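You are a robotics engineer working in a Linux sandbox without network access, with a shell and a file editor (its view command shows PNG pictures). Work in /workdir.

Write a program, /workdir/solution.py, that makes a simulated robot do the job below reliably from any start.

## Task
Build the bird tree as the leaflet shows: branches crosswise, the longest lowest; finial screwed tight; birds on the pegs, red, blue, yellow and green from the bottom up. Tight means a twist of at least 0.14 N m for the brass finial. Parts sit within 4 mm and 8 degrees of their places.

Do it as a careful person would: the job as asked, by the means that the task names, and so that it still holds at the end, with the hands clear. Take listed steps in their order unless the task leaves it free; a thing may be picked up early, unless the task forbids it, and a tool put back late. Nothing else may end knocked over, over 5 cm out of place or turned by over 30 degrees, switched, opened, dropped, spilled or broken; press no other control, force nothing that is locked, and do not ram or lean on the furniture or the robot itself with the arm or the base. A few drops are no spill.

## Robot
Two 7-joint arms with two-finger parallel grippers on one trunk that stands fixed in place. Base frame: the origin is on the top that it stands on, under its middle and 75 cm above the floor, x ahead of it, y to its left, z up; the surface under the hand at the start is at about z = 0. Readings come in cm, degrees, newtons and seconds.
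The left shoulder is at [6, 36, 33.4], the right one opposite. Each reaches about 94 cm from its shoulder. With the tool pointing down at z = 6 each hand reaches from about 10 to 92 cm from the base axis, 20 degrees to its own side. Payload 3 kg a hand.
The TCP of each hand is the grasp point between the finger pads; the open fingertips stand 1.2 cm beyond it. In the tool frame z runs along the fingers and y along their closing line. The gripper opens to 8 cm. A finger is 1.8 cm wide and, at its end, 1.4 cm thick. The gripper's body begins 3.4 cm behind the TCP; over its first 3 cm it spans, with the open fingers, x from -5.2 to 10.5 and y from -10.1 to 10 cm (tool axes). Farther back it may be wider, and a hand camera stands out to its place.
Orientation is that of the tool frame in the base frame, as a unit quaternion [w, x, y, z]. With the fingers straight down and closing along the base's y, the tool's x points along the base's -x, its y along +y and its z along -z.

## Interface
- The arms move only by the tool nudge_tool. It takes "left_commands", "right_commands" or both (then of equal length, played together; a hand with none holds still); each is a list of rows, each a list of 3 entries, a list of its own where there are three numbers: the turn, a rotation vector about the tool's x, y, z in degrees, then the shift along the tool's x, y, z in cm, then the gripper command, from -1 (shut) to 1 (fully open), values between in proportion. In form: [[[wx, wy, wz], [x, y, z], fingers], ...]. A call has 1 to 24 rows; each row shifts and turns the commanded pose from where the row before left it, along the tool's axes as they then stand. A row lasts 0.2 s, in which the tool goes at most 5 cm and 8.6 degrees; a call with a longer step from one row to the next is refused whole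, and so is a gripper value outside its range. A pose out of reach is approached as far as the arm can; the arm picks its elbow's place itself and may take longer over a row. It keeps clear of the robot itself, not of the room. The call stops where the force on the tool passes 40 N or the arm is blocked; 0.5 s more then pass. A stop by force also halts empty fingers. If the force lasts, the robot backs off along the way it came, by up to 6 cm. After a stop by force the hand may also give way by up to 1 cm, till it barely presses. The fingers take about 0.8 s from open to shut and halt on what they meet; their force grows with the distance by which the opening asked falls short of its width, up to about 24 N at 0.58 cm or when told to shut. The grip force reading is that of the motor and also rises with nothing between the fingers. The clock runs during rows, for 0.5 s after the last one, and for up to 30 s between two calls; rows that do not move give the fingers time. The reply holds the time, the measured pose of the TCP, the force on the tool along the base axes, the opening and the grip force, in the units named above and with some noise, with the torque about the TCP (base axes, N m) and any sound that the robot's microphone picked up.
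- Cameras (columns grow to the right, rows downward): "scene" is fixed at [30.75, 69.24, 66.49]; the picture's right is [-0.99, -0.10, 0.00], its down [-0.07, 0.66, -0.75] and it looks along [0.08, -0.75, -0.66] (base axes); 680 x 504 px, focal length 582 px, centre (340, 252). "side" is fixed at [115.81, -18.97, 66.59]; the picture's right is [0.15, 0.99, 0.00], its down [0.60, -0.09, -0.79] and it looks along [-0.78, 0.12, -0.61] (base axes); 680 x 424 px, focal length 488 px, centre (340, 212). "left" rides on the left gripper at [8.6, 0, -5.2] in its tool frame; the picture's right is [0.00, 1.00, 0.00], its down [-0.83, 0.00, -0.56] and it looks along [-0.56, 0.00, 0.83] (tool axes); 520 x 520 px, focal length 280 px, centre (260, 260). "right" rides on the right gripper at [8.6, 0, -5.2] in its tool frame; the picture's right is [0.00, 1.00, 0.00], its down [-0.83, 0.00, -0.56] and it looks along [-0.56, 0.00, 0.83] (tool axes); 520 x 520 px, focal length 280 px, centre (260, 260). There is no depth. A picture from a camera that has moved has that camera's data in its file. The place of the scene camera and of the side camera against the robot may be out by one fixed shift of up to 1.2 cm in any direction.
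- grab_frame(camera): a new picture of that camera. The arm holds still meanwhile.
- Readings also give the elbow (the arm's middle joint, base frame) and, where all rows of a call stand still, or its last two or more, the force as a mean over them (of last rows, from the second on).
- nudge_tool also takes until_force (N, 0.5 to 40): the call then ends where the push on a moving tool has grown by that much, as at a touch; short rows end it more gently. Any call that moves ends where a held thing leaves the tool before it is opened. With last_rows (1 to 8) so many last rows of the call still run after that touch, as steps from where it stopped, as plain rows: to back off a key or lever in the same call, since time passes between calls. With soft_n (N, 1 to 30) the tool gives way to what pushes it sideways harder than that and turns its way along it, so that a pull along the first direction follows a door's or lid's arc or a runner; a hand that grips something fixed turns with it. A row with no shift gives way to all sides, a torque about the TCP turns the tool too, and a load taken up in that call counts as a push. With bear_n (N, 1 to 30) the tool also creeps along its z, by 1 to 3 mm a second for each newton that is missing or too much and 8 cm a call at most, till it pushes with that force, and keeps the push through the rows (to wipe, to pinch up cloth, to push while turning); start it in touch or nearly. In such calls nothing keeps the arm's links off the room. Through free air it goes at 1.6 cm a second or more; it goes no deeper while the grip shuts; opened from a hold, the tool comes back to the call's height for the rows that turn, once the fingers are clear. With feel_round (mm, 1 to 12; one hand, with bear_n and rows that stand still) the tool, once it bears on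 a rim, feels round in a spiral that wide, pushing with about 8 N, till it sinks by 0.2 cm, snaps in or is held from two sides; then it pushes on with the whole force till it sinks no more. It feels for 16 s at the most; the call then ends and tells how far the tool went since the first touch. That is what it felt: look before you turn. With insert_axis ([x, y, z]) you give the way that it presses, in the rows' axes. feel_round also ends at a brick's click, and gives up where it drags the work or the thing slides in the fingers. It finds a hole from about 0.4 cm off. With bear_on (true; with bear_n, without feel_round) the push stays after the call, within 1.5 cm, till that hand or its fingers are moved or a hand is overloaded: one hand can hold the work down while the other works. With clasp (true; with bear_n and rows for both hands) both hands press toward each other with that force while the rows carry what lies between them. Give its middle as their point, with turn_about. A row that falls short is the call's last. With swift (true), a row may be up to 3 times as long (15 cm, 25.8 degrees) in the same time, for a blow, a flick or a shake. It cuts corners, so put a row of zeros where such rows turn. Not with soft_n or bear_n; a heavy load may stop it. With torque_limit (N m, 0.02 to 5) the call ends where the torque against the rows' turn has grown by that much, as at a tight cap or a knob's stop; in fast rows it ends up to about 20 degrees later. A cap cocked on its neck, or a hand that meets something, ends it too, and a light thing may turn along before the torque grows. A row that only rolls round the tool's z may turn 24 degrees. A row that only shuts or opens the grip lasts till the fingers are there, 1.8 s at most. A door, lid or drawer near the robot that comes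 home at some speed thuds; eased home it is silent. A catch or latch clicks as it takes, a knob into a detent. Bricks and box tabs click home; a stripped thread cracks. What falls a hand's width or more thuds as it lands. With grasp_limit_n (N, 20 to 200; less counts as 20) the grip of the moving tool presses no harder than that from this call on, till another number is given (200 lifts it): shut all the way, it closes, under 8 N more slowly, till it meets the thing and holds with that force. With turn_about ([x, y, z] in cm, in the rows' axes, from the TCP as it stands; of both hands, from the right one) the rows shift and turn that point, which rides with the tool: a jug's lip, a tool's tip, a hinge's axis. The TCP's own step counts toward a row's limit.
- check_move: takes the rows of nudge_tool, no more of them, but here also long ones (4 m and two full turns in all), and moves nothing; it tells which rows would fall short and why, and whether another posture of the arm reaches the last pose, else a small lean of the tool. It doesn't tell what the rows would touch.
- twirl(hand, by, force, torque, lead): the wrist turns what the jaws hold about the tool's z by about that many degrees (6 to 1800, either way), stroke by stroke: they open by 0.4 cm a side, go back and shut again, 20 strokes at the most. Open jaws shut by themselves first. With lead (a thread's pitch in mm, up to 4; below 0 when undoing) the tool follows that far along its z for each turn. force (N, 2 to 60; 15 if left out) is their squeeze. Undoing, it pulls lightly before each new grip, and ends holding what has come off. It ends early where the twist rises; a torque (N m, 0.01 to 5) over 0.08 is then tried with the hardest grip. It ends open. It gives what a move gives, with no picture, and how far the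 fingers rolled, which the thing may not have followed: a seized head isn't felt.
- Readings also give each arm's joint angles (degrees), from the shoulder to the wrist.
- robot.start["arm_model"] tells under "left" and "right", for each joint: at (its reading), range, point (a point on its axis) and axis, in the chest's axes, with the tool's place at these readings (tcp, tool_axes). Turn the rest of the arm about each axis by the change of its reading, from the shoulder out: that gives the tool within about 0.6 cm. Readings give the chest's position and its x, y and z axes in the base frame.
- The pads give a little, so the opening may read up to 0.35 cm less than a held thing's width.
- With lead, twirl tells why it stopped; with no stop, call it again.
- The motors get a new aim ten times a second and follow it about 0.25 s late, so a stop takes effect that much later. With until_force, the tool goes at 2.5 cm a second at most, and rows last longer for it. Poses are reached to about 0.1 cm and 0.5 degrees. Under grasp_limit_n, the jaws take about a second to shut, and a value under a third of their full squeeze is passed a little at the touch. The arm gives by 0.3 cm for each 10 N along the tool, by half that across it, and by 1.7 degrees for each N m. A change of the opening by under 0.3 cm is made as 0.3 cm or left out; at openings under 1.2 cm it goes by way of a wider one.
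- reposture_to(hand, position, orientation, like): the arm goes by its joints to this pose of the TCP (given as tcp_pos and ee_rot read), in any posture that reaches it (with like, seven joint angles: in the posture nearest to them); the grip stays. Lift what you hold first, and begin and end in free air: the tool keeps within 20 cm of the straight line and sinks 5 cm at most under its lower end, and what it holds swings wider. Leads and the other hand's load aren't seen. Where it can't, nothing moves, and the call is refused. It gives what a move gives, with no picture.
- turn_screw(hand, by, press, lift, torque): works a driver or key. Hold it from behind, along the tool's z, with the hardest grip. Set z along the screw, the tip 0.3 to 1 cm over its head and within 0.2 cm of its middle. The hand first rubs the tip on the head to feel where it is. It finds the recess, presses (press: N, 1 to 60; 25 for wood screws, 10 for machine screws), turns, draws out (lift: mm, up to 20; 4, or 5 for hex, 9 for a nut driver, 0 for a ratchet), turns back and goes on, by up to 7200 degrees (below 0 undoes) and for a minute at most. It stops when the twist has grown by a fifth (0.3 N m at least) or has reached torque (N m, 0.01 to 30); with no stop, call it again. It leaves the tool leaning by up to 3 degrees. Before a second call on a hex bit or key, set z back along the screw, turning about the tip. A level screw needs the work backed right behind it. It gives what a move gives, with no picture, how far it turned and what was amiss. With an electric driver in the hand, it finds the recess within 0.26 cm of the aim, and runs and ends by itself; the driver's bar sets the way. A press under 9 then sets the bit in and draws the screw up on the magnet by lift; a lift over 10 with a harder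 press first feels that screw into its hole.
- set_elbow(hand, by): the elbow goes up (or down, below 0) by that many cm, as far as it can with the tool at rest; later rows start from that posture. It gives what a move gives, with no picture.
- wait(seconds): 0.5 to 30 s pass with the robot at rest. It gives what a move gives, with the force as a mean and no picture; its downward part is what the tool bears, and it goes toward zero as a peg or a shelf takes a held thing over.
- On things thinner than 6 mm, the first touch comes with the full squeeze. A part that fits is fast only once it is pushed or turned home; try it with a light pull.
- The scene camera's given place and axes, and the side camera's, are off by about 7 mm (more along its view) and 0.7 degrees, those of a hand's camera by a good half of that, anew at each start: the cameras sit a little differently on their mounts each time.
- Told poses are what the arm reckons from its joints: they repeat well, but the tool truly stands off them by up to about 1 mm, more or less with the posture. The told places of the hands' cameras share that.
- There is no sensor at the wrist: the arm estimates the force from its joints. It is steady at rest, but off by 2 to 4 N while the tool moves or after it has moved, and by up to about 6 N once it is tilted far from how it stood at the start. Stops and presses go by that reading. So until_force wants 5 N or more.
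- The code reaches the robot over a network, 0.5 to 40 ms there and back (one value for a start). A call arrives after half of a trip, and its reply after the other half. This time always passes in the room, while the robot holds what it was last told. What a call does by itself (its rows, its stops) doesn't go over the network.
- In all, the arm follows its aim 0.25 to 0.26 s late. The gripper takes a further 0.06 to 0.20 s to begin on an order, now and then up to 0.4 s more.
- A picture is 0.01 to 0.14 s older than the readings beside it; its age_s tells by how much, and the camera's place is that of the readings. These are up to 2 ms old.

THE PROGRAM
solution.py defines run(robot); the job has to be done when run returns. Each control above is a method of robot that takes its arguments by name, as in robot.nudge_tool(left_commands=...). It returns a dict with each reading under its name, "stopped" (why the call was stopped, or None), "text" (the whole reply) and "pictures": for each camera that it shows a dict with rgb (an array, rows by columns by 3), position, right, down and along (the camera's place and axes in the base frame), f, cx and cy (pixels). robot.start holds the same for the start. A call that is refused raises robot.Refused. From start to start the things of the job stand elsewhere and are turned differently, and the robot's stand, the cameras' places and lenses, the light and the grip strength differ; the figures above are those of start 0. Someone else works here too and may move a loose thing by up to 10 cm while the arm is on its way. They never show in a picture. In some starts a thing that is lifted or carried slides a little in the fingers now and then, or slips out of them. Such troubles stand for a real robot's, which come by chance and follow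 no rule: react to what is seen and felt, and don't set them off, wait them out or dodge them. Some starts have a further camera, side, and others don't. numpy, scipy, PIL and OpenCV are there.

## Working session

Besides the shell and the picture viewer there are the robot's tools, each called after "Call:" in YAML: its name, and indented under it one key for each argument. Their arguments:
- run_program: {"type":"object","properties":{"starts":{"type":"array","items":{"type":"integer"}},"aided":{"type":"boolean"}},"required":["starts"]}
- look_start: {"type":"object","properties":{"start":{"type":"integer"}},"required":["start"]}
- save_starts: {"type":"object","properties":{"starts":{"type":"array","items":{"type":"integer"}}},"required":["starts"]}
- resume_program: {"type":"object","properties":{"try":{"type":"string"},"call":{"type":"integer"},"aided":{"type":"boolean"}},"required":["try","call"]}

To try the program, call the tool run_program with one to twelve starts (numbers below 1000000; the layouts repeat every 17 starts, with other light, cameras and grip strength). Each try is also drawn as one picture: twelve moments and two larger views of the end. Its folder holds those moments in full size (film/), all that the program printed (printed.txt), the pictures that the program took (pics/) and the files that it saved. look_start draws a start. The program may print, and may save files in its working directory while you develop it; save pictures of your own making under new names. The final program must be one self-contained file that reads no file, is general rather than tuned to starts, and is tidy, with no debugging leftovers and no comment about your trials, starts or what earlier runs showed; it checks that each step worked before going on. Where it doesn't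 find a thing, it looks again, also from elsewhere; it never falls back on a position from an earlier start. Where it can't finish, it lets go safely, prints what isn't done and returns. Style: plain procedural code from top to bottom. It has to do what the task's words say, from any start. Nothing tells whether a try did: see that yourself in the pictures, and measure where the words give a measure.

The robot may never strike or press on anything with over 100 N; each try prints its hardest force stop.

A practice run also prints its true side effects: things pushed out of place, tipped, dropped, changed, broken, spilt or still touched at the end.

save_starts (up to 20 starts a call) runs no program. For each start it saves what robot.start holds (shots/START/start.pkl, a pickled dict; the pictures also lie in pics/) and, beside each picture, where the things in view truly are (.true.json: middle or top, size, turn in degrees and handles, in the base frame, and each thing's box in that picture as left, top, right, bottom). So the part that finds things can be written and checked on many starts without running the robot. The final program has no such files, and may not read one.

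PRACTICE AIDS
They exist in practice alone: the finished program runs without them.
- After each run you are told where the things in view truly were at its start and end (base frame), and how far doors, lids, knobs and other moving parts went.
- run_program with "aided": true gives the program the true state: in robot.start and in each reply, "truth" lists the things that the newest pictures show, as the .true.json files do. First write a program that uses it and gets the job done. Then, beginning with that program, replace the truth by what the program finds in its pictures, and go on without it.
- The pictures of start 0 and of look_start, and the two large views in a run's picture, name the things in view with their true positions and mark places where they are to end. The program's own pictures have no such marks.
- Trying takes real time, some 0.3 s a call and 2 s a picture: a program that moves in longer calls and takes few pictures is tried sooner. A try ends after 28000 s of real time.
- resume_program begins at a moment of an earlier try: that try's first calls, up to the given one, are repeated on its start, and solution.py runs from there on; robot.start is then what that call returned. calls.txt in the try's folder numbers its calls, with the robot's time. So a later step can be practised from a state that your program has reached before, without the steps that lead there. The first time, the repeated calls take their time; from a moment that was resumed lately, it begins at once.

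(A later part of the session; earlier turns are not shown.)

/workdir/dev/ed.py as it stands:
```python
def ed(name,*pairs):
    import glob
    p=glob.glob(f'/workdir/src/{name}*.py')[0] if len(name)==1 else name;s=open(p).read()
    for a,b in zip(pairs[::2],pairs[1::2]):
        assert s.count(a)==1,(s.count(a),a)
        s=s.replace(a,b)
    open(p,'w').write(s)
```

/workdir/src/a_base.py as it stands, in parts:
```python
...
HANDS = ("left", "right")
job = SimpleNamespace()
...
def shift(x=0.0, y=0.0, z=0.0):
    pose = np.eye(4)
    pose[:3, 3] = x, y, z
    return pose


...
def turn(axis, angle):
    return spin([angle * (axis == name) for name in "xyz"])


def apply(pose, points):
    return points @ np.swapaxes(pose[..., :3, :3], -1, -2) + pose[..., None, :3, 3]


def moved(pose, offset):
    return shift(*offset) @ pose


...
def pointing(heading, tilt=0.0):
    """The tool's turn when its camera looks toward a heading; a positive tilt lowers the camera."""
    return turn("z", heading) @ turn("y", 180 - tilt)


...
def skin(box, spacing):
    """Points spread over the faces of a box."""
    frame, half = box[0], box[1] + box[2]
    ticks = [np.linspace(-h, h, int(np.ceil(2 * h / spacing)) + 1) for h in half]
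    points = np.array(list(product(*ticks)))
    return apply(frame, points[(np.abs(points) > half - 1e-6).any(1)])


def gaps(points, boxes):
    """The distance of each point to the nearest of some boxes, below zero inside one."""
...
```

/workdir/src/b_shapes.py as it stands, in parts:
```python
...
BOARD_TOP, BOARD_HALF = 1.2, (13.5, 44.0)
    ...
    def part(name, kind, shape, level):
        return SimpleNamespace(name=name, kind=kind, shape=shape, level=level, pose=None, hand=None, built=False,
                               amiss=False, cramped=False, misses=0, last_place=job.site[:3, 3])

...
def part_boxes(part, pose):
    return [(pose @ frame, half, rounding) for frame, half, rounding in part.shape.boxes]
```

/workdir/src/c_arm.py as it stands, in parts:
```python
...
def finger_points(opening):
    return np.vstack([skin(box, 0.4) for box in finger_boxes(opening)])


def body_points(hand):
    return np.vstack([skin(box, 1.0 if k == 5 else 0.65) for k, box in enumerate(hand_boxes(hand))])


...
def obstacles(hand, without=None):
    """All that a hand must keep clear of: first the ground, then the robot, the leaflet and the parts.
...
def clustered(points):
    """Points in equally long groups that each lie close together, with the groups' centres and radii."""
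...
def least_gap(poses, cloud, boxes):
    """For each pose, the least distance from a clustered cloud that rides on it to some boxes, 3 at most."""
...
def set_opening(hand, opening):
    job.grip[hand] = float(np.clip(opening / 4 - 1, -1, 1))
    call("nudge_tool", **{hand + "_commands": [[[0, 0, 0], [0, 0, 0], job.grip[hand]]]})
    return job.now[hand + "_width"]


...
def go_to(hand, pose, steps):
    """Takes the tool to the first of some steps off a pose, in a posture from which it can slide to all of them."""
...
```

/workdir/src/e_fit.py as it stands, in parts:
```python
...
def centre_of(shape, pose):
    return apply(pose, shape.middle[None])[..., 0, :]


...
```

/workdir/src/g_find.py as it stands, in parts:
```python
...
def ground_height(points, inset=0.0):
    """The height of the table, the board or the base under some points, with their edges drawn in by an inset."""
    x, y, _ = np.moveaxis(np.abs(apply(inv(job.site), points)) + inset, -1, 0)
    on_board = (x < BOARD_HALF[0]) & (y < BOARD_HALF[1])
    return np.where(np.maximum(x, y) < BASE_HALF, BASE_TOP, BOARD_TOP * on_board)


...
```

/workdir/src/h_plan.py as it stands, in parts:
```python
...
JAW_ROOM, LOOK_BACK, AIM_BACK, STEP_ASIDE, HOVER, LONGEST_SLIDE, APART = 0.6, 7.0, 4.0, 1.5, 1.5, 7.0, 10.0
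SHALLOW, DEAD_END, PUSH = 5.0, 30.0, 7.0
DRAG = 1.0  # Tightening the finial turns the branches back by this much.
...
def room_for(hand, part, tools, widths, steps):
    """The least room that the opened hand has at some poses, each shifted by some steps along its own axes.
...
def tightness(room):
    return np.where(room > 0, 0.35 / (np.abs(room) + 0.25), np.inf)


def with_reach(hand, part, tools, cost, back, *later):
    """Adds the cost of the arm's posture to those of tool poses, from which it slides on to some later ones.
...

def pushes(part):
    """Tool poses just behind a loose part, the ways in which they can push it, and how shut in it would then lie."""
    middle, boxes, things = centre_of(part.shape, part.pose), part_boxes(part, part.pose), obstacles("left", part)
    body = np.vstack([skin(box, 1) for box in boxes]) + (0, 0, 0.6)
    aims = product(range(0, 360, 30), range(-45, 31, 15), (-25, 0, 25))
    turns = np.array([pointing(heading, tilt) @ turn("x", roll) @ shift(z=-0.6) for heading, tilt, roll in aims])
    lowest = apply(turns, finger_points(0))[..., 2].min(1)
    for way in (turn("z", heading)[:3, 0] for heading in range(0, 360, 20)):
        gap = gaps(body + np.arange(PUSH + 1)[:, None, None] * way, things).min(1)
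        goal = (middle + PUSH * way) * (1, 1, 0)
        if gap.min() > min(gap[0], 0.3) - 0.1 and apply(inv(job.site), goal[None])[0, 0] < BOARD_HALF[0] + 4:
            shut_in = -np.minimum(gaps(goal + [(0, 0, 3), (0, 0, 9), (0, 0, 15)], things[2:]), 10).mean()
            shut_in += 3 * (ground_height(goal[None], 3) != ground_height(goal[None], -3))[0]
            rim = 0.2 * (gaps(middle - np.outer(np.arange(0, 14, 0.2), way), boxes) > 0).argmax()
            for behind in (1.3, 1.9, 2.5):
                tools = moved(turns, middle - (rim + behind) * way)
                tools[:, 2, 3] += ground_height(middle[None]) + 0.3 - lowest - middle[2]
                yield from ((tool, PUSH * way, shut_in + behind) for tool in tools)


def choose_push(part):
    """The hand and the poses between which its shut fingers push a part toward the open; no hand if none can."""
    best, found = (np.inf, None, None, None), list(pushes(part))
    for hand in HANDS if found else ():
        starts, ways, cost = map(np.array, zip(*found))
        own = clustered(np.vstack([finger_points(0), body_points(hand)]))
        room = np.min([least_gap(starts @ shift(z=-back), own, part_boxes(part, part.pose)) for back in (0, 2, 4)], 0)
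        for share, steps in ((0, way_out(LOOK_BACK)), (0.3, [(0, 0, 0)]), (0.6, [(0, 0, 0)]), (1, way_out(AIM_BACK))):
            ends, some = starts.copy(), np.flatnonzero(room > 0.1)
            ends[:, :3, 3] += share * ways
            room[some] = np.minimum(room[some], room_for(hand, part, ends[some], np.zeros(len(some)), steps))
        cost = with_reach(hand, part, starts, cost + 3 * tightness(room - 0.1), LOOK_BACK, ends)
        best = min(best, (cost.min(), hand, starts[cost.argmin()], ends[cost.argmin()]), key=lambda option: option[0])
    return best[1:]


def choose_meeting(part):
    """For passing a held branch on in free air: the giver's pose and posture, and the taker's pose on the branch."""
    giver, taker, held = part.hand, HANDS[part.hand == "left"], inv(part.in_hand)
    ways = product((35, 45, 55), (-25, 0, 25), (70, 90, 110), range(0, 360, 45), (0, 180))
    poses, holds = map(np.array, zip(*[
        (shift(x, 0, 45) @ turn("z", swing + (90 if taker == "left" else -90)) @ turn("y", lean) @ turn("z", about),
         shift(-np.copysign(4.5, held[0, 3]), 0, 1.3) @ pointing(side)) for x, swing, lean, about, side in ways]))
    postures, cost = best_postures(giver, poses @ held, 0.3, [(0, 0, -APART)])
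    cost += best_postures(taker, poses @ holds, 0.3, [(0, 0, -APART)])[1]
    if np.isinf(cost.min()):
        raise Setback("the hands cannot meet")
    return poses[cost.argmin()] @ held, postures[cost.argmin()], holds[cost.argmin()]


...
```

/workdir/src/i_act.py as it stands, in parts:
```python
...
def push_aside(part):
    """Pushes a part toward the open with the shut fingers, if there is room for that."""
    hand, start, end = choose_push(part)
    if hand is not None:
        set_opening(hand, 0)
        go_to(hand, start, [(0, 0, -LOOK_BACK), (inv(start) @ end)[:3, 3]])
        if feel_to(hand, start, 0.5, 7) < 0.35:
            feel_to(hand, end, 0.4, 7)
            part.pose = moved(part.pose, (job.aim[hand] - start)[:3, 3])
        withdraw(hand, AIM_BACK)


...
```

```bash
cd /workdir; cat dev/t_145b.py; echo -----; cat dev/t_145d.py; echo -----; cat dev/hooks.py; echo ----; cat dev/x_one.py; cat dev/ed.py; nproc; free -g
```

```text
from tq import *
p=restore(m,'049_start145',697);J=m.job;J.due=p;J.failed=[];J.worked_out={}
p.hand=None;p.pose=pickle.load(open('pose145.pkl','rb'));p.cramped=True
for h in m.HANDS: J.now[h+'_joint angles']=J.rest[h];J.now[h+'_width']=5.3
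def desc(T):
    T=inv(J.site)@T
    return f"({T[0,3]:.1f} {T[1,3]:.1f} {T[2,3]:.1f} z{T[:3,2]} y{T[:3,1]})"
for k in range(3):
    t=time.time();h,a,b=m.choose_push(p);print(h,time.time()-t)
    if h is None: break
    print(desc(a),desc(b));p.pose=m.moved(p.pose,(b-a)[:3,3]*0.8);q=m.next_to_take(p);print(q.name,p.cramped, m.choose_grasp(q,m.HANDS)[0])
    if not p.cramped: break
-----
from tq import *
from itertools import product
p=restore(m,'049_start145',697);J=m.job;J.due=p;J.failed=[];J.worked_out={}
p.hand=None;p.pose=pickle.load(open('pose145.pkl','rb'));p.cramped=True
for h in m.HANDS: J.now[h+'_joint angles']=J.rest[h];J.now[h+'_width']=5.3
part=p;middle=m.centre_of(p.shape,p.pose);boxes=m.part_boxes(p,p.pose)
aims=list(product(range(0,360,15),range(-60,41,10),(-30,-20,-10,0,10,20,30)))
for op in (0,4,8):
  turns=np.array([m.pointing(a,b)@m.turn('x',c)@m.shift(0,s*(op/2+.7*(op>0)),-.6) for a,b,c in aims for s in ((1,-1) if op else [0])])
  lowest=m.apply(turns,m.finger_points(op))[...,2].min(1);turns=turns[lowest>-2.2];lowest=lowest[lowest>-2.2]
  S,W=[],[]
  for hd in range(-180,-20,20):
    way=m.turn('z',hd)[:3,0];rim=.2*(m.gaps(middle-np.outer(np.arange(0,14,.2),way),boxes)>0).argmax()
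    for behind,side,up in product((1.2,1.9),(-.6,.6),(.3,.9)):
        T=m.moved(turns,middle-(rim+behind)*way+side*np.cross(way,(0,0,1)));T[:,2,3]+=1.2+up-lowest-middle[2];S.append(T);W+=[way*5]*len(T)
  starts=np.vstack(S);ways=np.array(W)
  for hand in m.HANDS:
    room=np.concatenate([m.room_for(hand,part,s,np.full(len(s),op-.6),[(0,0,0)]) for s in np.array_split(starts,len(starts)//4000+1)]);ok=room>0
    own=m.clustered(np.vstack([m.finger_points(op),m.body_points(hand)]));st,wy,room=starts[ok],ways[ok],room[ok]
    room=np.minimum(room,np.min([m.least_gap(st@m.shift(z=-back),own,boxes) for back in (0,2,4)],0));print(op,hand,len(starts),ok.sum(),(room>0).sum())
    for share, steps in ((0, [(0,0,-2),(0,0,-4)]), (0.5, [(0, 0, 0)]), (1, [(0,0,0),(0,0,-3)])):
        ends, some = st.copy(), np.flatnonzero(room > 0)
        ends[:, :3, 3] += share * wy
        room[some] = np.minimum(room[some], m.room_for(hand, part, ends[some], np.full(len(some),op-.6), steps))
    ok=np.flatnonzero(room>0);print('  room',len(ok))
    if len(ok):
        q,c=m.best_postures(hand,st[ok],0.1,[(0,0,-4)]);ok=ok[np.isfinite(c)];print('  reach',len(ok))
        for k in ok[np.argsort(-room[ok])][:5]:
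            T=inv(J.site)@st[k];print('   ',round(m.heading_of(wy[k])),T[:3,3],T[:3,2],T[:3,1],room[k].round(2))
-----

# ======== practice hooks
import pickle as _pk, time as _tm, os as _os, traceback as _tb
np.set_printoptions(precision=2, suppress=True, linewidth=200)
_D = SimpleNamespace(n=0, k=0, truth={}, t0=_tm.time(), log=open('log.txt', 'w'), quiet=0)
_LIMIT = 5400
def _say(*a): print(f"[{_D.n} {job.now['time']:.0f}s]", *a, file=_D.log, flush=True)
class _Proxy:
    def __init__(s, r, start): s._r, s.start, s.Refused = r, start, r.Refused
    def __getattr__(s, name):
        def f(**kw):
            if _tm.time() - _D.t0 > _LIMIT: raise RuntimeError('practice time limit')
            try: r = getattr(s._r, name)(**kw); _D.n += 1
            except s.Refused as e:
                _say('   REFUSED', name, str(e)[:90], kw.get('hand'), np.round(kw.get('like', 0)), 'from', posture(kw['hand']).round() if 'hand' in kw else ''); raise
            if r.get('truth'): _D.truth = r['truth']
            heard = [l for l in r['text'].split('\n') if 'heard' in l or 'leant' in l or 'struck' in l or l.startswith(('stopped:', 'fingers rolled'))]
            if name == 'twirl': _say('   twirl', kw['by'], r.get('stopped'), tool_pose(kw['hand'])[2, 3].round(2), r[kw['hand'] + '_tcp_pos'], r[kw['hand'] + '_width'])
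            if r.get('stopped') or heard: _say('   !', name, (r.get('stopped') or '')[:110], heard or '')
            return r
        return f
def _true(part, pose):
    T = _D.truth.get('things', []) if isinstance(_D.truth, dict) else _D.truth
    if not T or pose is None: return ''
    off = {'stem': (0, 0, 10), 'branch': (0, 0, .925), 'finial': (0, 0, 1.5), None: (0, 0, 2.6)}.get(part.kind, (-.39, 0, 1.86) if part.kind in BIRD_COLOURS else (0, 0, 1.6))
    c = apply(pose, np.array([off]))[0]; t = min(T, key=lambda t: norm(c - t['centre']))
    if norm(c - t['centre']) > 1.5: return ''
    return f"err{c - t['centre']} l{lean_of(pose):.1f}/{t['tilt']} h{heading_of(pose[:, 0]):.0f}/{t['yaw']}"
def _desc(T):
    T = inv(job.site) @ T
    return f"({T[0,3]:.1f} {T[1,3]:.1f} {T[2,3]:.1f} h{heading_of(np.cross(T[:3,1],[0,0,-1])):.0f} t{np.degrees(np.arctan2(-T[2,0],-T[2,2])):.0f} r{np.degrees(np.arcsin(T[2,1])):.0f})"
def _overlay(shape, seen, v, covers, size=260):
    c = apply(seen, shape.middle[None])[0]; half = min(norm(shape.corners - shape.middle, axis=1).max() * 1.3, 12)
    x = project(v, c[None], np.eye(4))[0]; w = min(half / max(c[2], 1) * v.focal, 260); k = size / 2 / w
    if w == 260: x = v.centre
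    A = np.array([[k, 0, size / 2 - k * x[0]], [0, k, size / 2 - k * x[1]]])
    im = cv2.warpAffine(v.rgb, A, (size, size), flags=cv2.INTER_CUBIC); im = (255 * (np.clip(im, 0, 255) / 255) ** .75).astype(np.uint8)
    p, n, wt, o = visible_edges(shape, v, seen, covers)
    for q, oo in zip(project(v, p, inv(seen)) @ A[:, :2].T + A[:, 2], o):
        cv2.circle(im, tuple(int(a) for a in np.rint(q * 8)), 4, (0, 255, 255) if oo else (255, 0, 255), -1, cv2.LINE_AA, 3)
    return im
def _state(): return {k: v for k, v in vars(job).items() if k not in ('robot', 'debug_fits', 'debug_plan', 'worked_out', 'now')}
def _pic(tag, part, poses, views):
    _os.makedirs('ov', exist_ok=True); _D.k += 1
    ims = [_overlay(part.shape, inv(eye_of(v)) @ P, v, covers_for(part, P)(v)) for P, v in zip(poses, views)]
    cv2.imwrite(f'ov/{_D.n:04d}_{tag}_{part.kind}.jpg', np.hstack(ims)[..., ::-1])
def _keep(tag, part, views, **more):
    "the inputs of a fit, to repeat it offline"
    _os.makedirs('fits', exist_ok=True)
    slim = [{k: (x.astype(np.uint8) if k == 'rgb' else x) for k, x in vars(v).items() if k != 'kinds'} for v in views]
    for s, v in zip(slim, views): s['rgb'] = cv2.imencode('.png', np.clip(np.rint(v.rgb), 0, 255).astype(np.uint8))[1]
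    parts = [{k: x for k, x in vars(p).items() if k != 'shape'} for p in job.parts]
    _pk.dump(dict(views=slim, parts=parts, index=[p is part for p in job.parts].index(True), site=job.site, lens=job.lens, cast=job.cast, leaflet=job.leaflet,
                  base=job.base.pose, truth=_D.truth, now={k: v for k, v in job.now.items() if k != 'pictures'}, **more), open(f'fits/{_D.n:04d}_{tag}.pkl', 'wb'))
def _wrap(name):
    def deco(g):
        f = globals()[name]; globals()[name] = lambda *a, **k: g(f, *a, **k)
    return deco
def _checkpoint(tag):
    _os.makedirs('ck', exist_ok=True)
    now = {k: v for k, v in job.now.items() if k != 'pictures'}
    grasps = {id(p.shape): vars(p.shape).pop('grasps', None) for p in job.parts[::-1] if hasattr(p.shape, 'grasps')}
    _pk.dump((_state(), now, {k: v for k, v in job.robot.start.items() if k != 'pictures'}), open(f'ck/{_D.n}.pkl', 'wb'))
    for p in job.parts:
        if grasps.get(id(p.shape)) is not None: p.shape.grasps = grasps[id(p.shape)]
    _say(tag)
@_wrap('install')
def _(f, part):
    _checkpoint(f'=== {part.name} ' + ('lost' if part.pose is None else f'{(inv(job.site) @ part.pose)[:3, 3]} lean {lean_of(part.pose):.0f}') + f' real {_tm.time() - _D.t0:.0f}')
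    return f(part)
@_wrap('next_to_take')
def _(f, part):
    r = f(part)
    if r is not part or part.cramped: _say('  TIGHT', r.name, part.cramped)
    return r
@_wrap('choose_grasp')
def _(f, part, *a, **k):
    t = _tm.time(); h, g = f(part, *a, **k)
    if h is None: _say('  no grasp')
    else: _say(f'  grasp {h} w{g.width:.1f} g{g.cost:.1f} {_desc(part.pose @ g.taken)} [{_tm.time() - t:.0f}s]')
    return h, g
_fits = []
@_wrap('settled')
def _(f, *a, **k):
    r = f(*a, **k); _fits.append(r[1]); return r
@_wrap('refit')
def _(f, part, views, *a):
    P = part.pose; _fits.clear(); _keep('refit', part, views); r = f(part, views, *a)
    _say(f'  refit {part.name} q{_fits[0]:.2f}/{max(_fits):.2f}', 'LOST' if part.pose is None else f'moved {(centre_of(part.shape, part.pose) - centre_of(part.shape, P))} rot {norm(rotation_between(P, part.pose)):.0f}', _true(part, part.pose))
    _pic('refit', part, [P if part.pose is None else part.pose] * len(views), views); return r
@_wrap('fit_in_hand')
def _(f, part, views):
    P = part.in_hand; _keep('hand', part, views); q = f(part, views)
    _say(f'  in hand q{q:.2f} w{job.now[part.hand + "_width"]} d{(centre_of(part.shape, part.in_hand) - centre_of(part.shape, P))} r{rotation_between(inv(part.in_hand), inv(P))}', _true(part, views[-1].tool @ part.in_hand))
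    _pic('hand', part, [v.tool @ part.in_hand for v in views], views); return q
@_wrap('fit_mate')
def _(f, part, views):
    m = mate_of(part); P = m.pose; _keep('mate', part, views); q = f(part, views); tip = np.array([[0, 0, 20. * (m.kind == 'stem') + 4 * (m.kind is None)]])
    _say(f'  mate q{q:.2f} d{(apply(m.pose, tip) - apply(P, tip))[0]} r{rotation_between(P, m.pose)}', _true(m, m.pose))
    _pic('mate', m, [m.pose] * len(views), views); return q
@_wrap('straighten')
def _(f, part, pose):
    _checkpoint(f'  STRAIGHTEN {part.name} {twist_of(pose):.1f}'); return f(part, pose)
@_wrap('pose_on_seat')
def _(f, part, views, *a):
    _keep('seat', part, views); g = globals(); fp = g['fit_pose']; got = []
    g['fit_pose'] = lambda *a, **k: (got.append(fp(*a, **k)), got[-1])[1]
    r = f(part, views, *a); g['fit_pose'] = fp; P, q = next((x for x in got if x[0] is r), got[1]); seat = mate_of(part).pose @ inv(mate_of(part).seat) @ part.seat
    _say(f'  seated {r is not None} tw{twist_of(P):.1f} q{q:.2f} d{centre_of(part.shape, P) - centre_of(part.shape, seat)} r{rotation_between(seat, P)}', _true(part, P))
    _pic('seat', part, [P] * len(views), views); return r
@_wrap('feel_to')
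def _(f, hand, goal, *a):
    r = f(hand, goal, *a); _say(f'  feel {_desc(goal)} short {r:.2f} off {(tool_pose(hand) - goal)[:3, 3]} F {job.now[hand + "_ft_force"]} w{job.now[hand + "_width"]}'); return r
@_wrap('mount')
def _(f, part):
    _checkpoint('  mount'); return f(part)
@_wrap('choose_seat')
def _(f, part, *a, **k):
    s, d = f(part, *a, **k); _say('  seat', None if s is None else f'{_desc(s @ inv(part.in_hand))} drop {d:.1f}'); return s, d
_print = print
def print(*a, **k):
    if 'test drop' not in str(a): _print(*a, **k)
    if 'file' not in k: _say('  SETBACK', *a)
@_wrap('branch_sag')
def _(f, part, seat, view):
    _keep('sag', part, [view], seat=seat); r = f(part, seat, view); _say(f'  sag {r:.2f}'); return r
@_wrap('fit_at')
def _(f, *a, **k):
    r = f(*a, **k); job.debug_fits = getattr(job, 'debug_fits', []) + [r]; return r
@_wrap('find_parts')
def _(f, views, least, *a, **k):
    lost = [p for p in job.parts if p.pose is None]; job.debug_fits = []; t = _tm.time(); f(views, least, *a, **k)
    if 0 < len(lost) < 8:
        _say('  find', [(p.name, 'no' if p.pose is None else f'{(inv(job.site) @ p.pose)[:3, 3]} {_true(p, p.pose)}') for p in lost], sorted([round(float(x[1]), 2) for x in job.debug_fits])[::-1][:4], f'[{_tm.time() - t:.0f}s]')
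        for p in lost:
            if p.pose is not None: vs = best_views(centre_of(p.shape, p.pose), views); _pic('find', p, [p.pose] * len(vs), vs)
@_wrap('look_over')
def _(f):
    _checkpoint('=== look over'); return f()
for _n in ('put_down', 'search', 'screw_tight'):
    @_wrap(_n)
    def _(f, part, *a, _n=_n):
        _say(' ', _n); r = f(part, *a); _say(' ', _n, 'done', r, '' if part.hand is None else tool_pose(part.hand)[:3, 3]); return r
_run = run
def run(robot):
    try:
        if 'arm_model' in robot.start and robot.start['time'] == 0 or not _RESUME: _run(_Proxy(robot, robot.start))
        else:
            state, now, start = _pk.load(open('/workdir/runs/%s/ck/%d.pkl' % _RESUME, 'rb'))
            vars(job).update(state); job.now = now; job.robot = _Proxy(robot, start); _D.n = _RESUME[1]; job.worked_out = {}; job.failed = []; job.tried = None; job.base.seat = job.site
            for p in job.parts:
                p.cramped = p.amiss = False; p.shallow = getattr(p, 'shallow', False)
                if p.built and not hasattr(p, 'seat'): p.seat = p.pose
            g = globals(); g['wake_up'] = lambda r: None; g['prepare'] = lambda: None
            g['experiment']() if 'experiment' in g else _run(None)
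    except Exception: _say(_tb.format_exc()); raise
    finally: _say('END real', round(_tm.time() - _D.t0), 'cpu', round(_tm.process_time()), 'MB', __import__('resource').getrusage(0).ru_maxrss // 1024, [p.name for p in job.parts if not p.built])
def _one_thread():
    import ctypes
    cv2.setNumThreads(1)
        for f in ('scipy_openblas_set_num_threads64_', 'scipy_openblas_set_num_threads', 'openblas_set_num_threads'):
            if hasattr(ctypes.CDLL(lib), f): getattr(ctypes.CDLL(lib), f)(1)
try: _one_thread()
except Exception: pass
----

def experiment():
    part = next(p for p in job.parts if not p.built)
    install(part)
    print('installed', part.name)
def ed(name,*pairs):
    import glob
    p=glob.glob(f'/workdir/src/{name}*.py')[0] if len(name)==1 else name;s=open(p).read()
    for a,b in zip(pairs[::2],pairs[1::2]):
        assert s.count(a)==1,(s.count(a),a)
        s=s.replace(a,b)
    open(p,'w').write(s)
2
               total        used        free      shared  buff/cache   available
Mem:               3           0           3           0           0           3
Swap:              0           0           0
```

```bash
cd /workdir/dev; time OMP_NUM_THREADS=1 python t_145d.py; cat tq.py; sed -n 1,60p fake.py
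```

```text
0 left 118272 706 141
  room 44
  reach 0
0 right 118272 583 160
  room 29
  reach 22
    -60 [-10.85  -4.12   3.78] [ 0.43  0.3  -0.85] [ 0.34 -0.93 -0.15] 0.42
    -40 [-10.97  -3.97   3.78] [ 0.43  0.3  -0.85] [ 0.34 -0.93 -0.15] 0.29
    -80 [-9.88 -3.46  3.78] [ 0.49  0.17 -0.85] [ 0.09 -0.98 -0.15] 0.29
    -40 [-11.71  -4.99   3.94] [ 0.37  0.45 -0.81] [ 0.41 -0.86 -0.3 ] 0.29
    -40 [-10.97  -3.97   3.18] [ 0.43  0.3  -0.85] [ 0.34 -0.93 -0.15] 0.29
4 left 172032 1556 982
  room 362
  reach 1
    -80 [-6.94 -6.25  4.07] [ 0.2   0.32 -0.93] [-0.54  0.82  0.16] 0.02
4 right 172032 1202 805
  room 195
  reach 131
    -60 [-9.58 -7.24  4.08] [ 0.43  0.3  -0.85] [ 0.34 -0.93 -0.15] 0.67
    -80 [-9.52 -6.81  3.48] [ 0.49  0.17 -0.85] [ 0.09 -0.98 -0.15] 0.58
    -60 [-10.65  -6.71   4.08] [ 0.49  0.17 -0.85] [ 0.09 -0.98 -0.15] 0.55
    -80 [-6.95 -6.26  4.08] [ 0.34  0.4  -0.85] [-0.57  0.81  0.15] 0.53
    -100 [-6.01 -6.27  4.08] [ 0.34  0.4  -0.85] [-0.57  0.81  0.15] 0.52
8 left 141312 1698 1409
  room 513
  reach 0
8 right 141312 1188 980
  room 222
  reach 167
    -80 [-6.88 -7.05  4.39] [ 0.47  0.23 -0.85] [-0.64  0.76 -0.15] 1.08
    -60 [-9.66 -8.56  3.59] [ 0.48  0.13 -0.87] [ 0.26 -0.97  0.  ] 0.9
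    -80 [-6.88 -7.05  3.79] [ 0.47  0.23 -0.85] [-0.64  0.76 -0.15] 0.78
    -80 [-6.19 -6.89  5.13] [ 0.57  0.09 -0.81] [-0.54  0.79 -0.3 ] 0.74
    -80 [-7.93 -7.63  3.79] [ 0.51  0.1  -0.85] [ 0.42 -0.9   0.15] 0.72
import sys,time,os,pickle;sys.path.insert(0,'/workdir/dev')
from fake import *
np.set_printoptions(precision=2,suppress=True,linewidth=170)
m=load();inv=np.linalg.inv
def setup(i,upto):
    m.wake_up(Fake(i%17));J=m.job;J.site,J.leaflet,poses=pickle.load(open(f'/workdir/dev/survey{i}.pkl','rb'));J.parts=m.kit();J.ground+=m.furniture(J.site)
    J.base=m.SimpleNamespace(pose=J.site);J.worked_out={}
    for h in m.HANDS: J.now[h+'_joint angles']=J.rest[h]
    for p,P in zip(J.parts,poses): p.pose=P
    for p in J.parts[:upto]: p.pose=m.seats(p)[0][0];p.built=True
    return J.parts[upto]
if __name__=='__main__':
  for i,k in [(1,0),(1,9),(1,14),(13,12),(13,15),(13,17)]:
    p=setup(i,k);g=m.grasps_of(p);print(i,p.name,len(g),(inv(m.job.site)@p.pose)[:3,3],p.pose[:3,3])
    for h in m.HANDS:
        T=p.pose@g.taken;d=T[:,2,2]<-.45
        r0=m.room_for(h,p,T[d],g.width[d],[(0,0,0)]);r=m.room_for(h,p,T[d],g.width[d],m.way_out(7))
        c=m.ground_costs(h,p,T,g.width);mc=m.mount_costs(h,p,g.held,g.width)[0].min(1)
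        print('  ',h,d.sum(),(r0>0).sum(),(r>0).sum(),np.isfinite(c).sum(),'mount',np.isfinite(mc).sum(),'both',np.isfinite(mc+c).sum())
    print('  spots',[m.apply(inv(m.job.site),s[None])[0,:2] for s in m.free_spots(p)])
  D=data(13,m)
  for h in m.HANDS: m.calibrate(h,D['base_'+h]);m.calibrate(h,[v for v in D['base_'+h]+D['table']+D['over'] if v.camera==h])
  P=pickle.load(open(f'/workdir/dev/survey13.pkl','rb'))[2][0];sh=m.stem_shape()
  show([overlay(m,sh,inv(m.eye_of(v))@P,v,300,half=4,centre=(0,0,z)) for v in m.best_views(m.centre_of(sh,P),D['table']+D['base_right']) for z in (1,19)],6)
import pickle,sys,importlib.util,subprocess,numpy as np
class Refused(Exception): pass
class Fake:
    Refused=Refused
    def __init__(s,i): s.start=pickle.load(open(f'/workdir/shots/{i}/start.pkl','rb'))
def load(*names):
    import glob,types
    fs=sorted(glob.glob('/workdir/src/*.py')) if not names else [glob.glob(f'/workdir/src/{n}*.py')[0] for n in names]
    m=types.ModuleType('sol')
    for f in fs: exec(compile(open(f).read(),f,'exec'),m.__dict__)
    return m
import glob,types
def data(i,m):
    "loads survey data of start i into module m's job; returns dict of view lists"
    f=sorted(glob.glob(f'/workdir/runs/*_start{i}/data.pkl'))[-1]
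    D=pickle.load(open(f,'rb'));r=Fake(i%17);m.wake_up(r);m.job.site=D.pop('site')
    for k in D: D[k]=[types.SimpleNamespace(**{**v,'rgb':v['rgb'].astype(np.float32),'kinds':{}}) for v in D[k]]
    for vs in D.values():
        for v in vs:
            if v.camera in m.HANDS:
                t=v.told@np.linalg.inv(m.CAMERA_MOUNT);t[:3,3]=v.tool[:3,3];v.tool=t;v.told=t@m.CAMERA_MOUNT;v.opening=8.0
    return D
import cv2
from PIL import Image
def logviews(m,run):
    out=[]
    for tag,cam,r in pickle.load(open(f'/workdir/runs/{run}/log.pkl','rb')):
        p=r['pictures'][cam];R=np.stack([p['right'],p['down'],p['along']],1)@m.CAMERA_MOUNT[:3,:3].T
        m.job.now[cam+'_tcp_pos']=p['position']-R@m.CAMERA_MOUNT[:3,3]-{'left':np.array([.08,-.055,0]),'right':np.array([-.07,-.06,.03])}.get(cam,0)
        v=m.as_view(cam,r['pictures'][cam]);v.tag=tag;out.append(v)
    return out
def overlay(m,shape,seen,v,size=300,half=None,covers=(),centre=None):
    c=m.apply(seen,(shape.corners.mean(0) if centre is None else np.array(centre))[None])[0]
    if half is None: half=np.linalg.norm(shape.corners-shape.corners.mean(0),axis=1).max()*1.25
    x=m.project(v,c[None],np.eye(4))[0];w=half/max(c[2],1)*v.focal;k=size/2/w
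    A=np.array([[k,0,size/2-k*x[0]],[0,k,size/2-k*x[1]]])
    im=cv2.warpAffine(v.rgb,A,(size,size),flags=cv2.INTER_CUBIC);im=(255*(np.clip(im,0,255)/255)**.75).astype(np.uint8)
    p,n,wt,o=m.visible_edges(shape,v,seen,covers)
    for q,oo in zip(m.project(v,p,np.linalg.inv(seen))@A[:,:2].T+A[:,2],o):
        cv2.circle(im,tuple(int(a) for a in np.rint(q*8)),5,(0,255,255) if oo else (255,0,255),-1,cv2.LINE_AA,3)
    return im
def show(ims,cols,f='/workdir/dev/o.png'):
    ims=list(ims)
    while len(ims)%cols: ims.append(ims[0]*0)
    Image.fromarray(np.vstack([np.hstack(ims[i:i+cols]) for i in range(0,len(ims),cols)])).save(f)
import json
def truth(i):
    T={}
    for f in glob.glob(f'/workdir/shots/{i%17}/pics/*.true.json'):
        for t in json.load(open(f))['things']: T[(t['name'],tuple(t['centre']))]=t
    return list(T.values())
STARTS=[1,13,0,4,7,10,11,12]
def surveyed(i,m):
    "sets m.job up as after get_bearings; returns the views"
    fs=sorted(glob.glob(f'/workdir/runs/*_start{i}/data2.pkl'))
    if fs:
        D=pickle.load(open(fs[-1],'rb'));m.wake_up(Fake(i%17))
        for k in ('site','lens','cast','leaflet'): setattr(m.job,k,D[k])
        return [types.SimpleNamespace(**{**v,'rgb':v['rgb'].astype(np.float32),'kinds':{}}) for v in D['views']]
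    D=data(i,m)
real	1m4.256s
user	1m0.392s
sys	0m3.797s
```

```bash
cd /workdir; cat src/f_survey.py; cat src/g_find.py
```

```text
# ---------------------------------------------------------------- looking around

def view_poses(target, distance, headings, tilts):
    """Tool poses that show a point in the clear part of the hand's picture."""
    spot = CAMERA_MOUNT[:3, 3] + distance * turn("y", -20)[:3, 2]
    return np.array([shift(*target) @ pointing(*way) @ shift(*-spot) for way in product(headings, tilts)])


def open_poses(hand, poses):
    """The postures for some poses and their costs, infinite where the hand has no room."""
    postures, cost = best_postures(hand, poses)
    cost[least_gap(poses, carried_cloud(hand), obstacles(hand)) < 2] = np.inf
    return postures, cost


def look_from(hand, poses, extra_cost=0):
    """A picture from the easiest of some poses, or None if none can be reached."""
    park(HANDS[hand == "left"])
    postures, cost = open_poses(hand, poses)
    cost += extra_cost
    for k in np.argsort(cost)[:4]:
        if np.isfinite(cost[k]):
            try:
                travel(hand, poses[k], postures[k])
                return look(hand)
            except Setback:
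                continue
    return None


def views_of_base(hand):
    """Pictures of the base with the hand turned in as many different ways as come easily."""
    poses = view_poses(job.site[:3, 3] + (0, 0, BASE_TOP), 22, range(0, 360, 30), (-55, -20, 18))
    park(HANDS[hand == "left"])
    postures, cost = open_poses(hand, poses)
    chosen = [cost.argmin()]
    for _ in range(7):
        apart = np.min([norm(rotation_between(poses[k], poses), axis=1) for k in chosen], 0)
        chosen.append((apart - 20 * cost).argmax())
    views = []
    while chosen:
        k = min(chosen, key=lambda k: np.abs(postures[k] - posture(hand)).max())
        chosen.remove(k)
        views.append(look_from(hand, poses[k:k + 1]))
    return [view for view in views if view is not None]


def handiest(point):
    """The hands in the order of how easily they get above a point."""
    return sorted(HANDS, key=lambda hand: abs(norm(point[:2] - (6, 36 if hand == "left" else -36)) - 50))


def views_of_table(spots, distance):
    """Pictures looking down on some points of the table."""
    views = []
    for spot in sorted(spots, key=lambda spot: handiest(spot)[0]):
        poses = view_poses(spot, distance, range(0, 360, 30), (-20, -32, -8))
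        for hand in handiest(spot):
            view = look_from(hand, poses, np.tile((0, 0.5, 0.5), 12))
            if view is not None:
                views.append(view)
                break
    return views


def table_spots(xs, ys):
    return list(apply(job.site, floor_grid(np.array(xs), np.array(ys), 0).reshape(-1, 3)))


def find_base():
    """Finds the board, then the base on it, and calibrates the hands' cameras there; gives far and close pictures."""
    overview = [as_view(camera, picture) for camera, picture in job.robot.start["pictures"].items()]
    for attempt in range(3):
        job.site, match = locate_board(overview)
        found, leaning = bool(match > 0.5), job.site @ shift(-14.5) @ turn("y", -30)
        job.unseen = [block((-25, -50, -5), (25, 50, 5), job.site), block((-10, -37, 0), (0, 23, 31), leaning)] * found
        for hand in HANDS:
            park(hand)
        overview = [look(camera) for camera in job.robot.start["pictures"] if camera in HANDS or attempt or not found]
        if found or attempt:
            close = {}
            for hand in HANDS:
                job.lens[hand], close[hand] = np.eye(4), views_of_base(hand)
                if calibrate(hand, close[hand]) < 0.5:
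                    break
                balance_colours(hand, close[hand])
            else:
                return [view for view in overview if view.camera in HANDS], close["left"] + close["right"]
            overview += sum(close.values(), [])
    raise Setback("the base was not found")


def get_bearings():
    """Finds the base and the leaflet; gives pictures of the whole table."""
    overview, close = find_base()
    table = views_of_table(table_spots((-9, 11), (-36, -18, 0, 18, 36)), 28)
    for hand in HANDS:
        calibrate(hand, [view for view in close + table + overview if view.camera == hand])
    locate_leaflet(table + overview)
    job.ground += furniture(job.site)
    job.base = SimpleNamespace(kind=None, shape=base_shape(), pose=job.site, seat=job.site)
    return table + close
# ---------------------------------------------------------------- finding the parts

GRID_STEP, EDGE_DOUBT = 0.4, 0.45


def ground_height(points, inset=0.0):
    """The height of the table, the board or the base under some points, with their edges drawn in by an inset."""
    x, y, _ = np.moveaxis(np.abs(apply(inv(job.site), points)) + inset, -1, 0)
    on_board = (x < BOARD_HALF[0]) & (y < BOARD_HALF[1])
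    return np.where(np.maximum(x, y) < BASE_HALF, BASE_TOP, BOARD_TOP * on_board)


def locate_leaflet(views):
    """Finds the leaning leaflet by the lines that frame its pictures, and notes it as an obstacle."""
    across, up = np.linspace(-20, 20, 40), np.linspace(1.5, 28.5, 24)
    lines = [(0, y, z) for y in across for z in (0.8, 9.7, 18.5, 27.2)]
    lines += [(0, y, z) for y in (-20.2, -10.1, 0, 10.1, 20.2) for z in up if z < 27 and (z > 9.7 or y < -10 or y > 20)]
    lines = apply(turn("y", -30), np.array(lines))
    ink = []
    for view in views:
        grey = view.rgb.mean(2)
        paper = cv2.morphologyEx(grey, cv2.MORPH_CLOSE, np.ones((7, 7), np.uint8))
        ink.append(np.clip((paper - grey) / 15, 0, 1) * (paper > np.percentile(grey, 65)) * view.free)
    best = np.array([-17.5, -7.0, 0.0])
    for blur, reach, steps in ((2.5, (5, 13, 7), (21, 41, 11)), (1.0, (0.6, 0.8, 1.2), (9, 9, 9))):
        trials = np.array(list(product(*(np.linspace(b - r, b + r, n) for b, r, n in zip(best, reach, steps)))))
        frames = np.array([job.site @ shift(x, y) @ turn("z", heading) for x, y, heading in trials])
        points = apply(frames, lines)
        match = sum(pick_pixels(cv2.GaussianBlur(marks.astype(np.float32), (0, 0), blur), project(view, points)).mean(1)
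                    for view, marks in zip(views, ink))
        best, frame = trials[match.argmax()], frames[match.argmax()]
    job.leaflet = [block((-3, -21.4, -1), (0.3, 21.4, 30.5), frame @ turn("y", -30))]


def top_view(views, kind, lift):
    """A grid over the table, and how much of a kind's colour the views see there on parts lifted off the ground.

    Known parts are left out, but not wholly if a lifted part may lie across them.
    """
    grid = apply(job.site, floor_grid(np.arange(-40, 22, GRID_STEP), np.arange(-60, 59, GRID_STEP), 0))
    grid[..., 2] = ground_height(grid) + {"branch": 0.7, "stem": 1.2}.get(kind, 1.4) + lift
    seen, coloured = np.zeros((2, *grid.shape[:2]))
    for view in views:
        hidden = np.zeros(view.free.shape, np.uint8)
        for part in job.parts:
            if part.pose is not None and part.hand is None:
                for piece in part.shape.pieces[:3]:
                    paint_hull(hidden, project(view, apply(part.pose, piece)))
        trust = view.free * np.where(hidden, 0.04 * (lift > 0), 1)
        pixels = project(view, grid)
        weight = pick_pixels(trust, pixels) * (25 / norm(grid - eye_of(view)[:3, 3], axis=2)) ** 3
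        seen += weight
        coloured += weight * pick_pixels(kind_mask(view, kind), pixels)
    return grid, (coloured / (seen + 0.15)).astype(np.float32)


def likely_places(grid, colour, outline, count):
    """The vacant places and headings where a patch of colour best matches a part's outline, a bar with round ends."""
    half, radius = outline
    ticks = GRID_STEP * np.arange(-int((half + radius + 2) / GRID_STEP), int((half + radius + 2) / GRID_STEP) + 1)
    headings = np.arange(0, 180, 4) if half else [0]
    matches = []
    for heading in headings:
        along, across, _ = np.moveaxis(np.abs(apply(turn("z", -heading), floor_grid(ticks, ticks, 0))), -1, 0)
        beyond = np.hypot(np.maximum(along - half, 0), across) - radius
        inside, around = beyond < 0, (beyond > 0.5) & (beyond < 1.6)
        zones = [inside, inside & (along >= half - 1), around, around & (along >= half) & (across < radius)]
        weights = sum(sign * zone / zone.sum() for sign, zone in zip((0.5, 0.5, -0.5, -0.5), zones))
        matches.append(cv2.filter2D(colour, -1, weights.astype(np.float32)))
    match, best = np.max(matches, 0), np.argmax(matches, 0)
    places = []
    while len(places) < count and match.max() > 0.17:
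        peak = np.unravel_index(match.argmax(), match.shape)
        if not is_taken(grid[peak]):
            places.append((grid[peak], headings[best[peak]] + heading_of(job.site[:, 0])))
        match[norm((grid - grid[peak])[..., :2], axis=2) < 2.2 + half / 4] = 0
    return places


def attitudes(kind, heading, slopes):
    """The ways in which a part of a kind may stand, and those in which it may lie or lean; a long one may slope."""
    lines = [turn("z", heading) @ turn("y", -slope) for slope in slopes]
    if kind == "stem":
        return [line @ turn("y", 90) for line in lines], [line @ turn("y", -90) for line in lines]
    if kind == "branch":
        return lines, [line @ turn("x", roll) for line in lines for roll in (-25, 25, -55, 55, -90, 90, -149, 149, 180)]
    rolls = range(0, 360, 30) if kind in BIRD_COLOURS else [0]
    leans = {"spacer": (25, 60, 90), "finial": (30, 90, 120)}.get(kind, (30, 97))
    lying = [turn("z", toward) @ turn("y", lean) @ turn("z", roll)
             for lean, toward, roll in product(leans, range(0, 360, 24), rolls)]
    return [turn("z", roll) for roll in rolls], lying


def colour_cover(pieces, poses, views, kind):
    """For each pose, the share of some pieces' outer points that the views see in a kind's colour."""
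    points = np.vstack([piece.mean(0) + 0.8 * (piece[::len(piece) // 12 + 1] - piece.mean(0)) for piece in pieces])
    seen, coloured = np.zeros((2, len(poses)))
    for view in views:
        pixels = project(view, apply(poses, points))
        free = pick_pixels(view.free, pixels)
        seen += free.sum(1)
        coloured += (free & pick_pixels(kind_mask(view, kind), pixels)).sum(1)
    return coloured / (seen + 1)


def silhouette_match(shape, pose, views, kind):
    """How well the shape's silhouette and the patch of its colour there overlap, from 0 to 1."""
    shared, either = 0.0, 1.0
    for view in views:
        pieces = [project(view, apply(pose, piece)) for piece in shape.pieces]
        band = int(0.6 * view.focal / norm(centre_of(shape, pose) - eye_of(view)[:3, 3])) + 1
        left, top = np.maximum(np.vstack(pieces).min(0).astype(int) - band, 0)
        right, bottom = np.maximum(np.vstack(pieces).max(0).astype(int) + band, 0)
        free, coloured = (image[top:bottom, left:right] for image in (view.free, kind_mask(view, kind)))
        if free.size:
            inside = np.zeros(free.shape, np.uint8)
            for piece in pieces:
                paint_hull(inside, piece - (left, top))
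            near = cv2.dilate(inside, np.ones((2 * band + 1, 2 * band + 1), np.uint8)) > 0
            shared += (free & coloured & (inside > 0)).sum()
            either += (free & near & (coloured | (inside > 0))).sum()
    return shared / either


def settled(part, pose, views):
    """A loose part's pose, fitted from a guess on, and its match. A round part gets its y axis level."""
    shape, covers = part.shape, covers_for(part, pose)
    upright = lean_of(pose) < 0.1 and not shape.outline[0]
    if shape.outline[0]:
        spread = (0.25, 0.25, 0.3, 2.5, 2.5, 2)
    else:
        spread = (0.2, 0.2, 0.1, 0, 0, 9) if upright else (0.2, 0.2, 0.2, 9, 9, 9)
    pose, quality = fit_pose(shape, pose, views, spread, part.kind, covers)
    if part.kind == "spacer" and lean_of(pose) > 90:
        pose = pose @ shift(z=SPACER_HEIGHT) @ turn("x", 180)
    if part.kind in ROUND_KINDS:
        pose = shift(*pose[:3, 3]) @ turn("z", 0 if upright else heading_of(pose[:, 2])) @ turn("y", lean_of(pose))
    quality = np.sqrt(quality * silhouette_match(shape, pose, views, part.kind))
    if part.kind == "stem":
        quality *= 0.85 + 0.25 * colour_cover(shape.pieces[1:], pose[None], views, "finial")[0]
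    elif not upright and lean_of(pose) > (100 if part.kind == "branch" else 0):
        quality *= 0.95
    height = min(clearance(shape, pose), clearance(shape, pose, EDGE_DOUBT), key=abs)
    if abs(height) > 0.3 and not shape.outline[0]:
        quality *= 0.93
    return moved(pose, (0, 0, -height if abs(height) < 0.3 else 0)), quality


def best_views(place, views):
    """The nearest views that show a place clearly."""
    around = place + 1.5 * np.array(list(product((-1, 1), (-1, 1), [0])))
    views = [view for view in views if pick_pixels(view.free, project(view, around)).mean() > 0.7]
    views.sort(key=lambda view: norm(eye_of(view)[:3, 3] - place))
    reach = [norm(eye_of(view)[:3, 3] - place) for view in views]
    return [view for k, view in enumerate(views[:3]) if k < 2 or reach[k] < 1.5 * reach[0]]


def clearance(shape, poses, inset=0.0):
    """How high a shape floats above the ground in some poses; a small one that stands does so under its middle."""
    corners, foot = apply(poses, shape.corners[::len(shape.corners) // 150 + 1]), poses[..., None, :3, 3]
    stands = (lean_of(poses) < 0.1)[..., None] & (shape.outline[0] == 0)
    return (corners[..., 2] - np.where(stands, ground_height(foot), ground_height(corners, inset))).min(-1)


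def grounded(shape, centres, turns, lifts):
    """The poses of a shape that is turned in some ways, some lifts off the ground, its middle over some points.

    One that barely reaches over an edge is taken to rest beside it.
    """
    poses = np.array([shift(*centre) @ np.array(turns) @ shift(*-shape.middle) for centre in centres])
    poses[..., 2, 3] -= clearance(shape, poses, EDGE_DOUBT)
    return np.concatenate([shift(z=lift) @ poses for lift in lifts])


def long_axis(part, pose):
    """The heading and the slope of a long part."""
    axis = pose[:3, 2 if part.kind == "stem" else 0]
    return heading_of(axis), np.degrees(np.arcsin(axis[2]))


def fit_at(part, place, heading, views, lifted=False):
    """The best fit of a part at a place and its match, tried from the attitudes that suit its colour, then its edges.

    A lifted part may lie on other things.
    """
    shape, views = part.shape, best_views(place, views)
    if len(views) < 2:
        return None, 0.0
    steps = np.array(list(product((0, -0.35, 0.35), (0, -0.35, 0.35), [0])))
    lifts = (0, 0.5, 1, 1.7) if lifted else (0.7, 0) if part.kind == "stem" else [0]
    fits, tries = [], 2 + lifted
    for group in attitudes(part.kind, heading, np.arange(-18, 19, 4.5) if lifted else [0]):
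        poses = grounded(shape, place + steps, group, lifts)
        cover = np.array([colour_cover(shape.pieces[:3], some, views, part.kind) for some in poses])
        poses = poses[cover.argmax(0), np.arange(len(group))][np.argsort(-cover.max(0))[:20]]
        poses = sorted(poses, key=lambda pose: -silhouette_match(shape, pose, views, part.kind))
        fits += [settled(part, pose, views) for pose in poses[:tries]]
    pose = max(fits, key=lambda fit: fit[1])[0]
    heading, slope = long_axis(part, pose)
    standing, lying = attitudes(part.kind, heading, [slope])
    lifts = [max(clearance(shape, pose, EDGE_DOUBT), 0) if lifted or part.kind == "stem" else 0]
    if part.kind in BIRD_COLOURS:
        poses = [*grounded(shape, [centre_of(shape, pose)], standing, lifts)[0],
                 *(pose @ turn("z", roll) for roll in range(15, 360, 15))]
    else:
        poses = grounded(shape, [centre_of(shape, pose)], standing + lying, lifts)[0]
    covers = covers_for(part, pose)
    poses = sorted(poses, key=lambda pose: -edge_match(shape, pose, views, part.kind, covers))
    return max(fits + [settled(part, pose, views) for pose in poses[:tries]], key=lambda fit: fit[1])


def find_parts(views, least, lifts=(0,)):
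    """Gives a pose to each lost part that the views show; the best matches take their places first."""
    while True:
        lost, fits = [part for part in job.parts if part.pose is None], []
        groups = {}
        for part in lost:
            groups.setdefault((part.kind, id(part.shape)), []).append(part)
        for alike, lift in product(groups.values(), lifts):
            part, count = alike[0], len(alike) + 2 + 3 * (len(lost) < 4 and not lift)
            for place, heading in likely_places(*top_view(views, part.kind, lift), part.shape.outline, count):
                fits.append((*fit_at(part, place, heading, views, lift > 0), alike))
        for pose, quality, alike in sorted(fits, key=lambda fit: -fit[1]):
            free = [part for part in alike if part.pose is None]
            if free and quality > least and not is_taken(centre_of(free[0].shape, pose)):
                free[0].pose = pose
        if all(part.pose is None for part in lost):
            return


def is_taken(place):
    known = [part for part in job.parts if part.pose is not None and part.hand is None]
    return any(gaps(place[None], part_boxes(part, part.pose))[0] < 0.1 for part in known)
```

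```bash
cd /workdir/dev; cat > e_push.py <<'EOF'
from ed import ed
s=open('/workdir/src/h_plan.py').read()
a=s.index('def pushes(part):');b=s.index('def choose_meeting')
new='''def pushes(part):
    """Each way in which a loose part is free to slide, how shut in it then lies, and tool poses to push it from.

    In those the lower finger of the wide open jaws stands just behind it.
    """
    middle, boxes, things = centre_of(part.shape, part.pose), part_boxes(part, part.pose), obstacles("left", part)
    body = np.vstack([skin(box, 1) for box in boxes]) + (0, 0, 0.6)
    aims = product(range(0, 360, 15), range(-50, 31, 10), (0, 9, 18), (-1, 1))
    turns = np.array([pointing(heading, tilt) @ turn("x", side * roll) @ shift(0, -side * 4.7, -0.6)
                      for heading, tilt, roll, side in aims])
    turns[:, 2, 3] += ground_height(middle[None]) + 0.4 - apply(turns, finger_points(8))[..., 2].min(1)
    for way in (turn("z", heading)[:3, 0] for heading in range(0, 360, 20)):
        gap = gaps(body + np.arange(PUSH + 1)[:, None, None] * way, things).min(1)
        goal = (middle + PUSH * way) * (1, 1, 0)
        if gap.min() > min(gap[0], 0.3) - 0.1 and apply(inv(job.site), goal[None])[0, 0] < BOARD_HALF[0] + 4:
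            shut_in = -np.minimum(gaps(goal + [(0, 0, 3), (0, 0, 9), (0, 0, 15)], things[2:]), 10).mean()
            shut_in += 3 * (ground_height(goal[None], 3) != ground_height(goal[None], -3))[0]
            rim = 0.2 * (gaps(middle - np.outer(np.arange(0, 14, 0.2), way), boxes) > 0).argmax()
            places = [middle * (1, 1, 0) - (rim + behind) * way for behind in (1.3, 1.9)]
            yield PUSH * way, shut_in, np.vstack([moved(turns, place) for place in places])


def choose_push(part):
    """The hand and the poses between which it pushes a part toward the open; no hand if none can."""
    best, boxes = (np.inf, None, None, None), part_boxes(part, part.pose)
    for (way, shut_in, starts), hand in product(pushes(part), HANDS):
        own, widths = clustered(np.vstack([finger_points(8), body_points(hand)])), np.full(len(starts), 8 - JAW_ROOM)
        room = np.min([least_gap(starts @ shift(z=-back), own, boxes) for back in (0, 2, 4)], 0) - 0.1
        for share, backs in ((0, (0, 2, AIM_BACK)), (0.3, [0]), (0.6, [0]), (1, (0, 2, AIM_BACK))):
            ends, some, steps = moved(starts, share * way), np.flatnonzero(room > 0), [(0, 0, -back) for back in backs]
            room[some] = np.minimum(room[some], room_for(hand, part, ends[some], widths[some], steps))
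        cost = with_reach(hand, part, starts, shut_in + 3 * tightness(room), AIM_BACK, ends)
        best = min(best, (cost.min(), hand, starts[cost.argmin()], ends[cost.argmin()]), key=lambda option: option[0])
    return best[1:]


'''
open('/workdir/src/h_plan.py','w').write(s[:a]+new+s[b:])
ed('h','5.0, 30.0, 7.0','5.0, 30.0, 5.0')
ed('i','''    """Pushes a part toward the open with the shut fingers, if there is room for that."""''','''    """Pushes a part toward the open with one finger, if there is room for that."""''',
'''        set_opening(hand, 0)
        go_to(hand, start, [(0, 0, -LOOK_BACK), (inv(start) @ end)[:3, 3]])''','''        set_opening(hand, 8)
        go_to(hand, start, [(0, 0, -AIM_BACK), (inv(start) @ end)[:3, 3]])''')
EOF
PYTHONPATH=. python e_push.py; time OMP_NUM_THREADS=1 python t_145b.py
```

```text
right 13.523352861404419
(-6.0 -7.8 3.8 z[ 0.37  0.03 -0.93] y[-0.45  0.88 -0.15]) (-6.9 -12.7 3.8 z[ 0.37  0.03 -0.93] y[-0.45  0.88 -0.15])
second yellow bird False right
real	0m23.467s
user	0m22.607s
sys	0m0.852s
```

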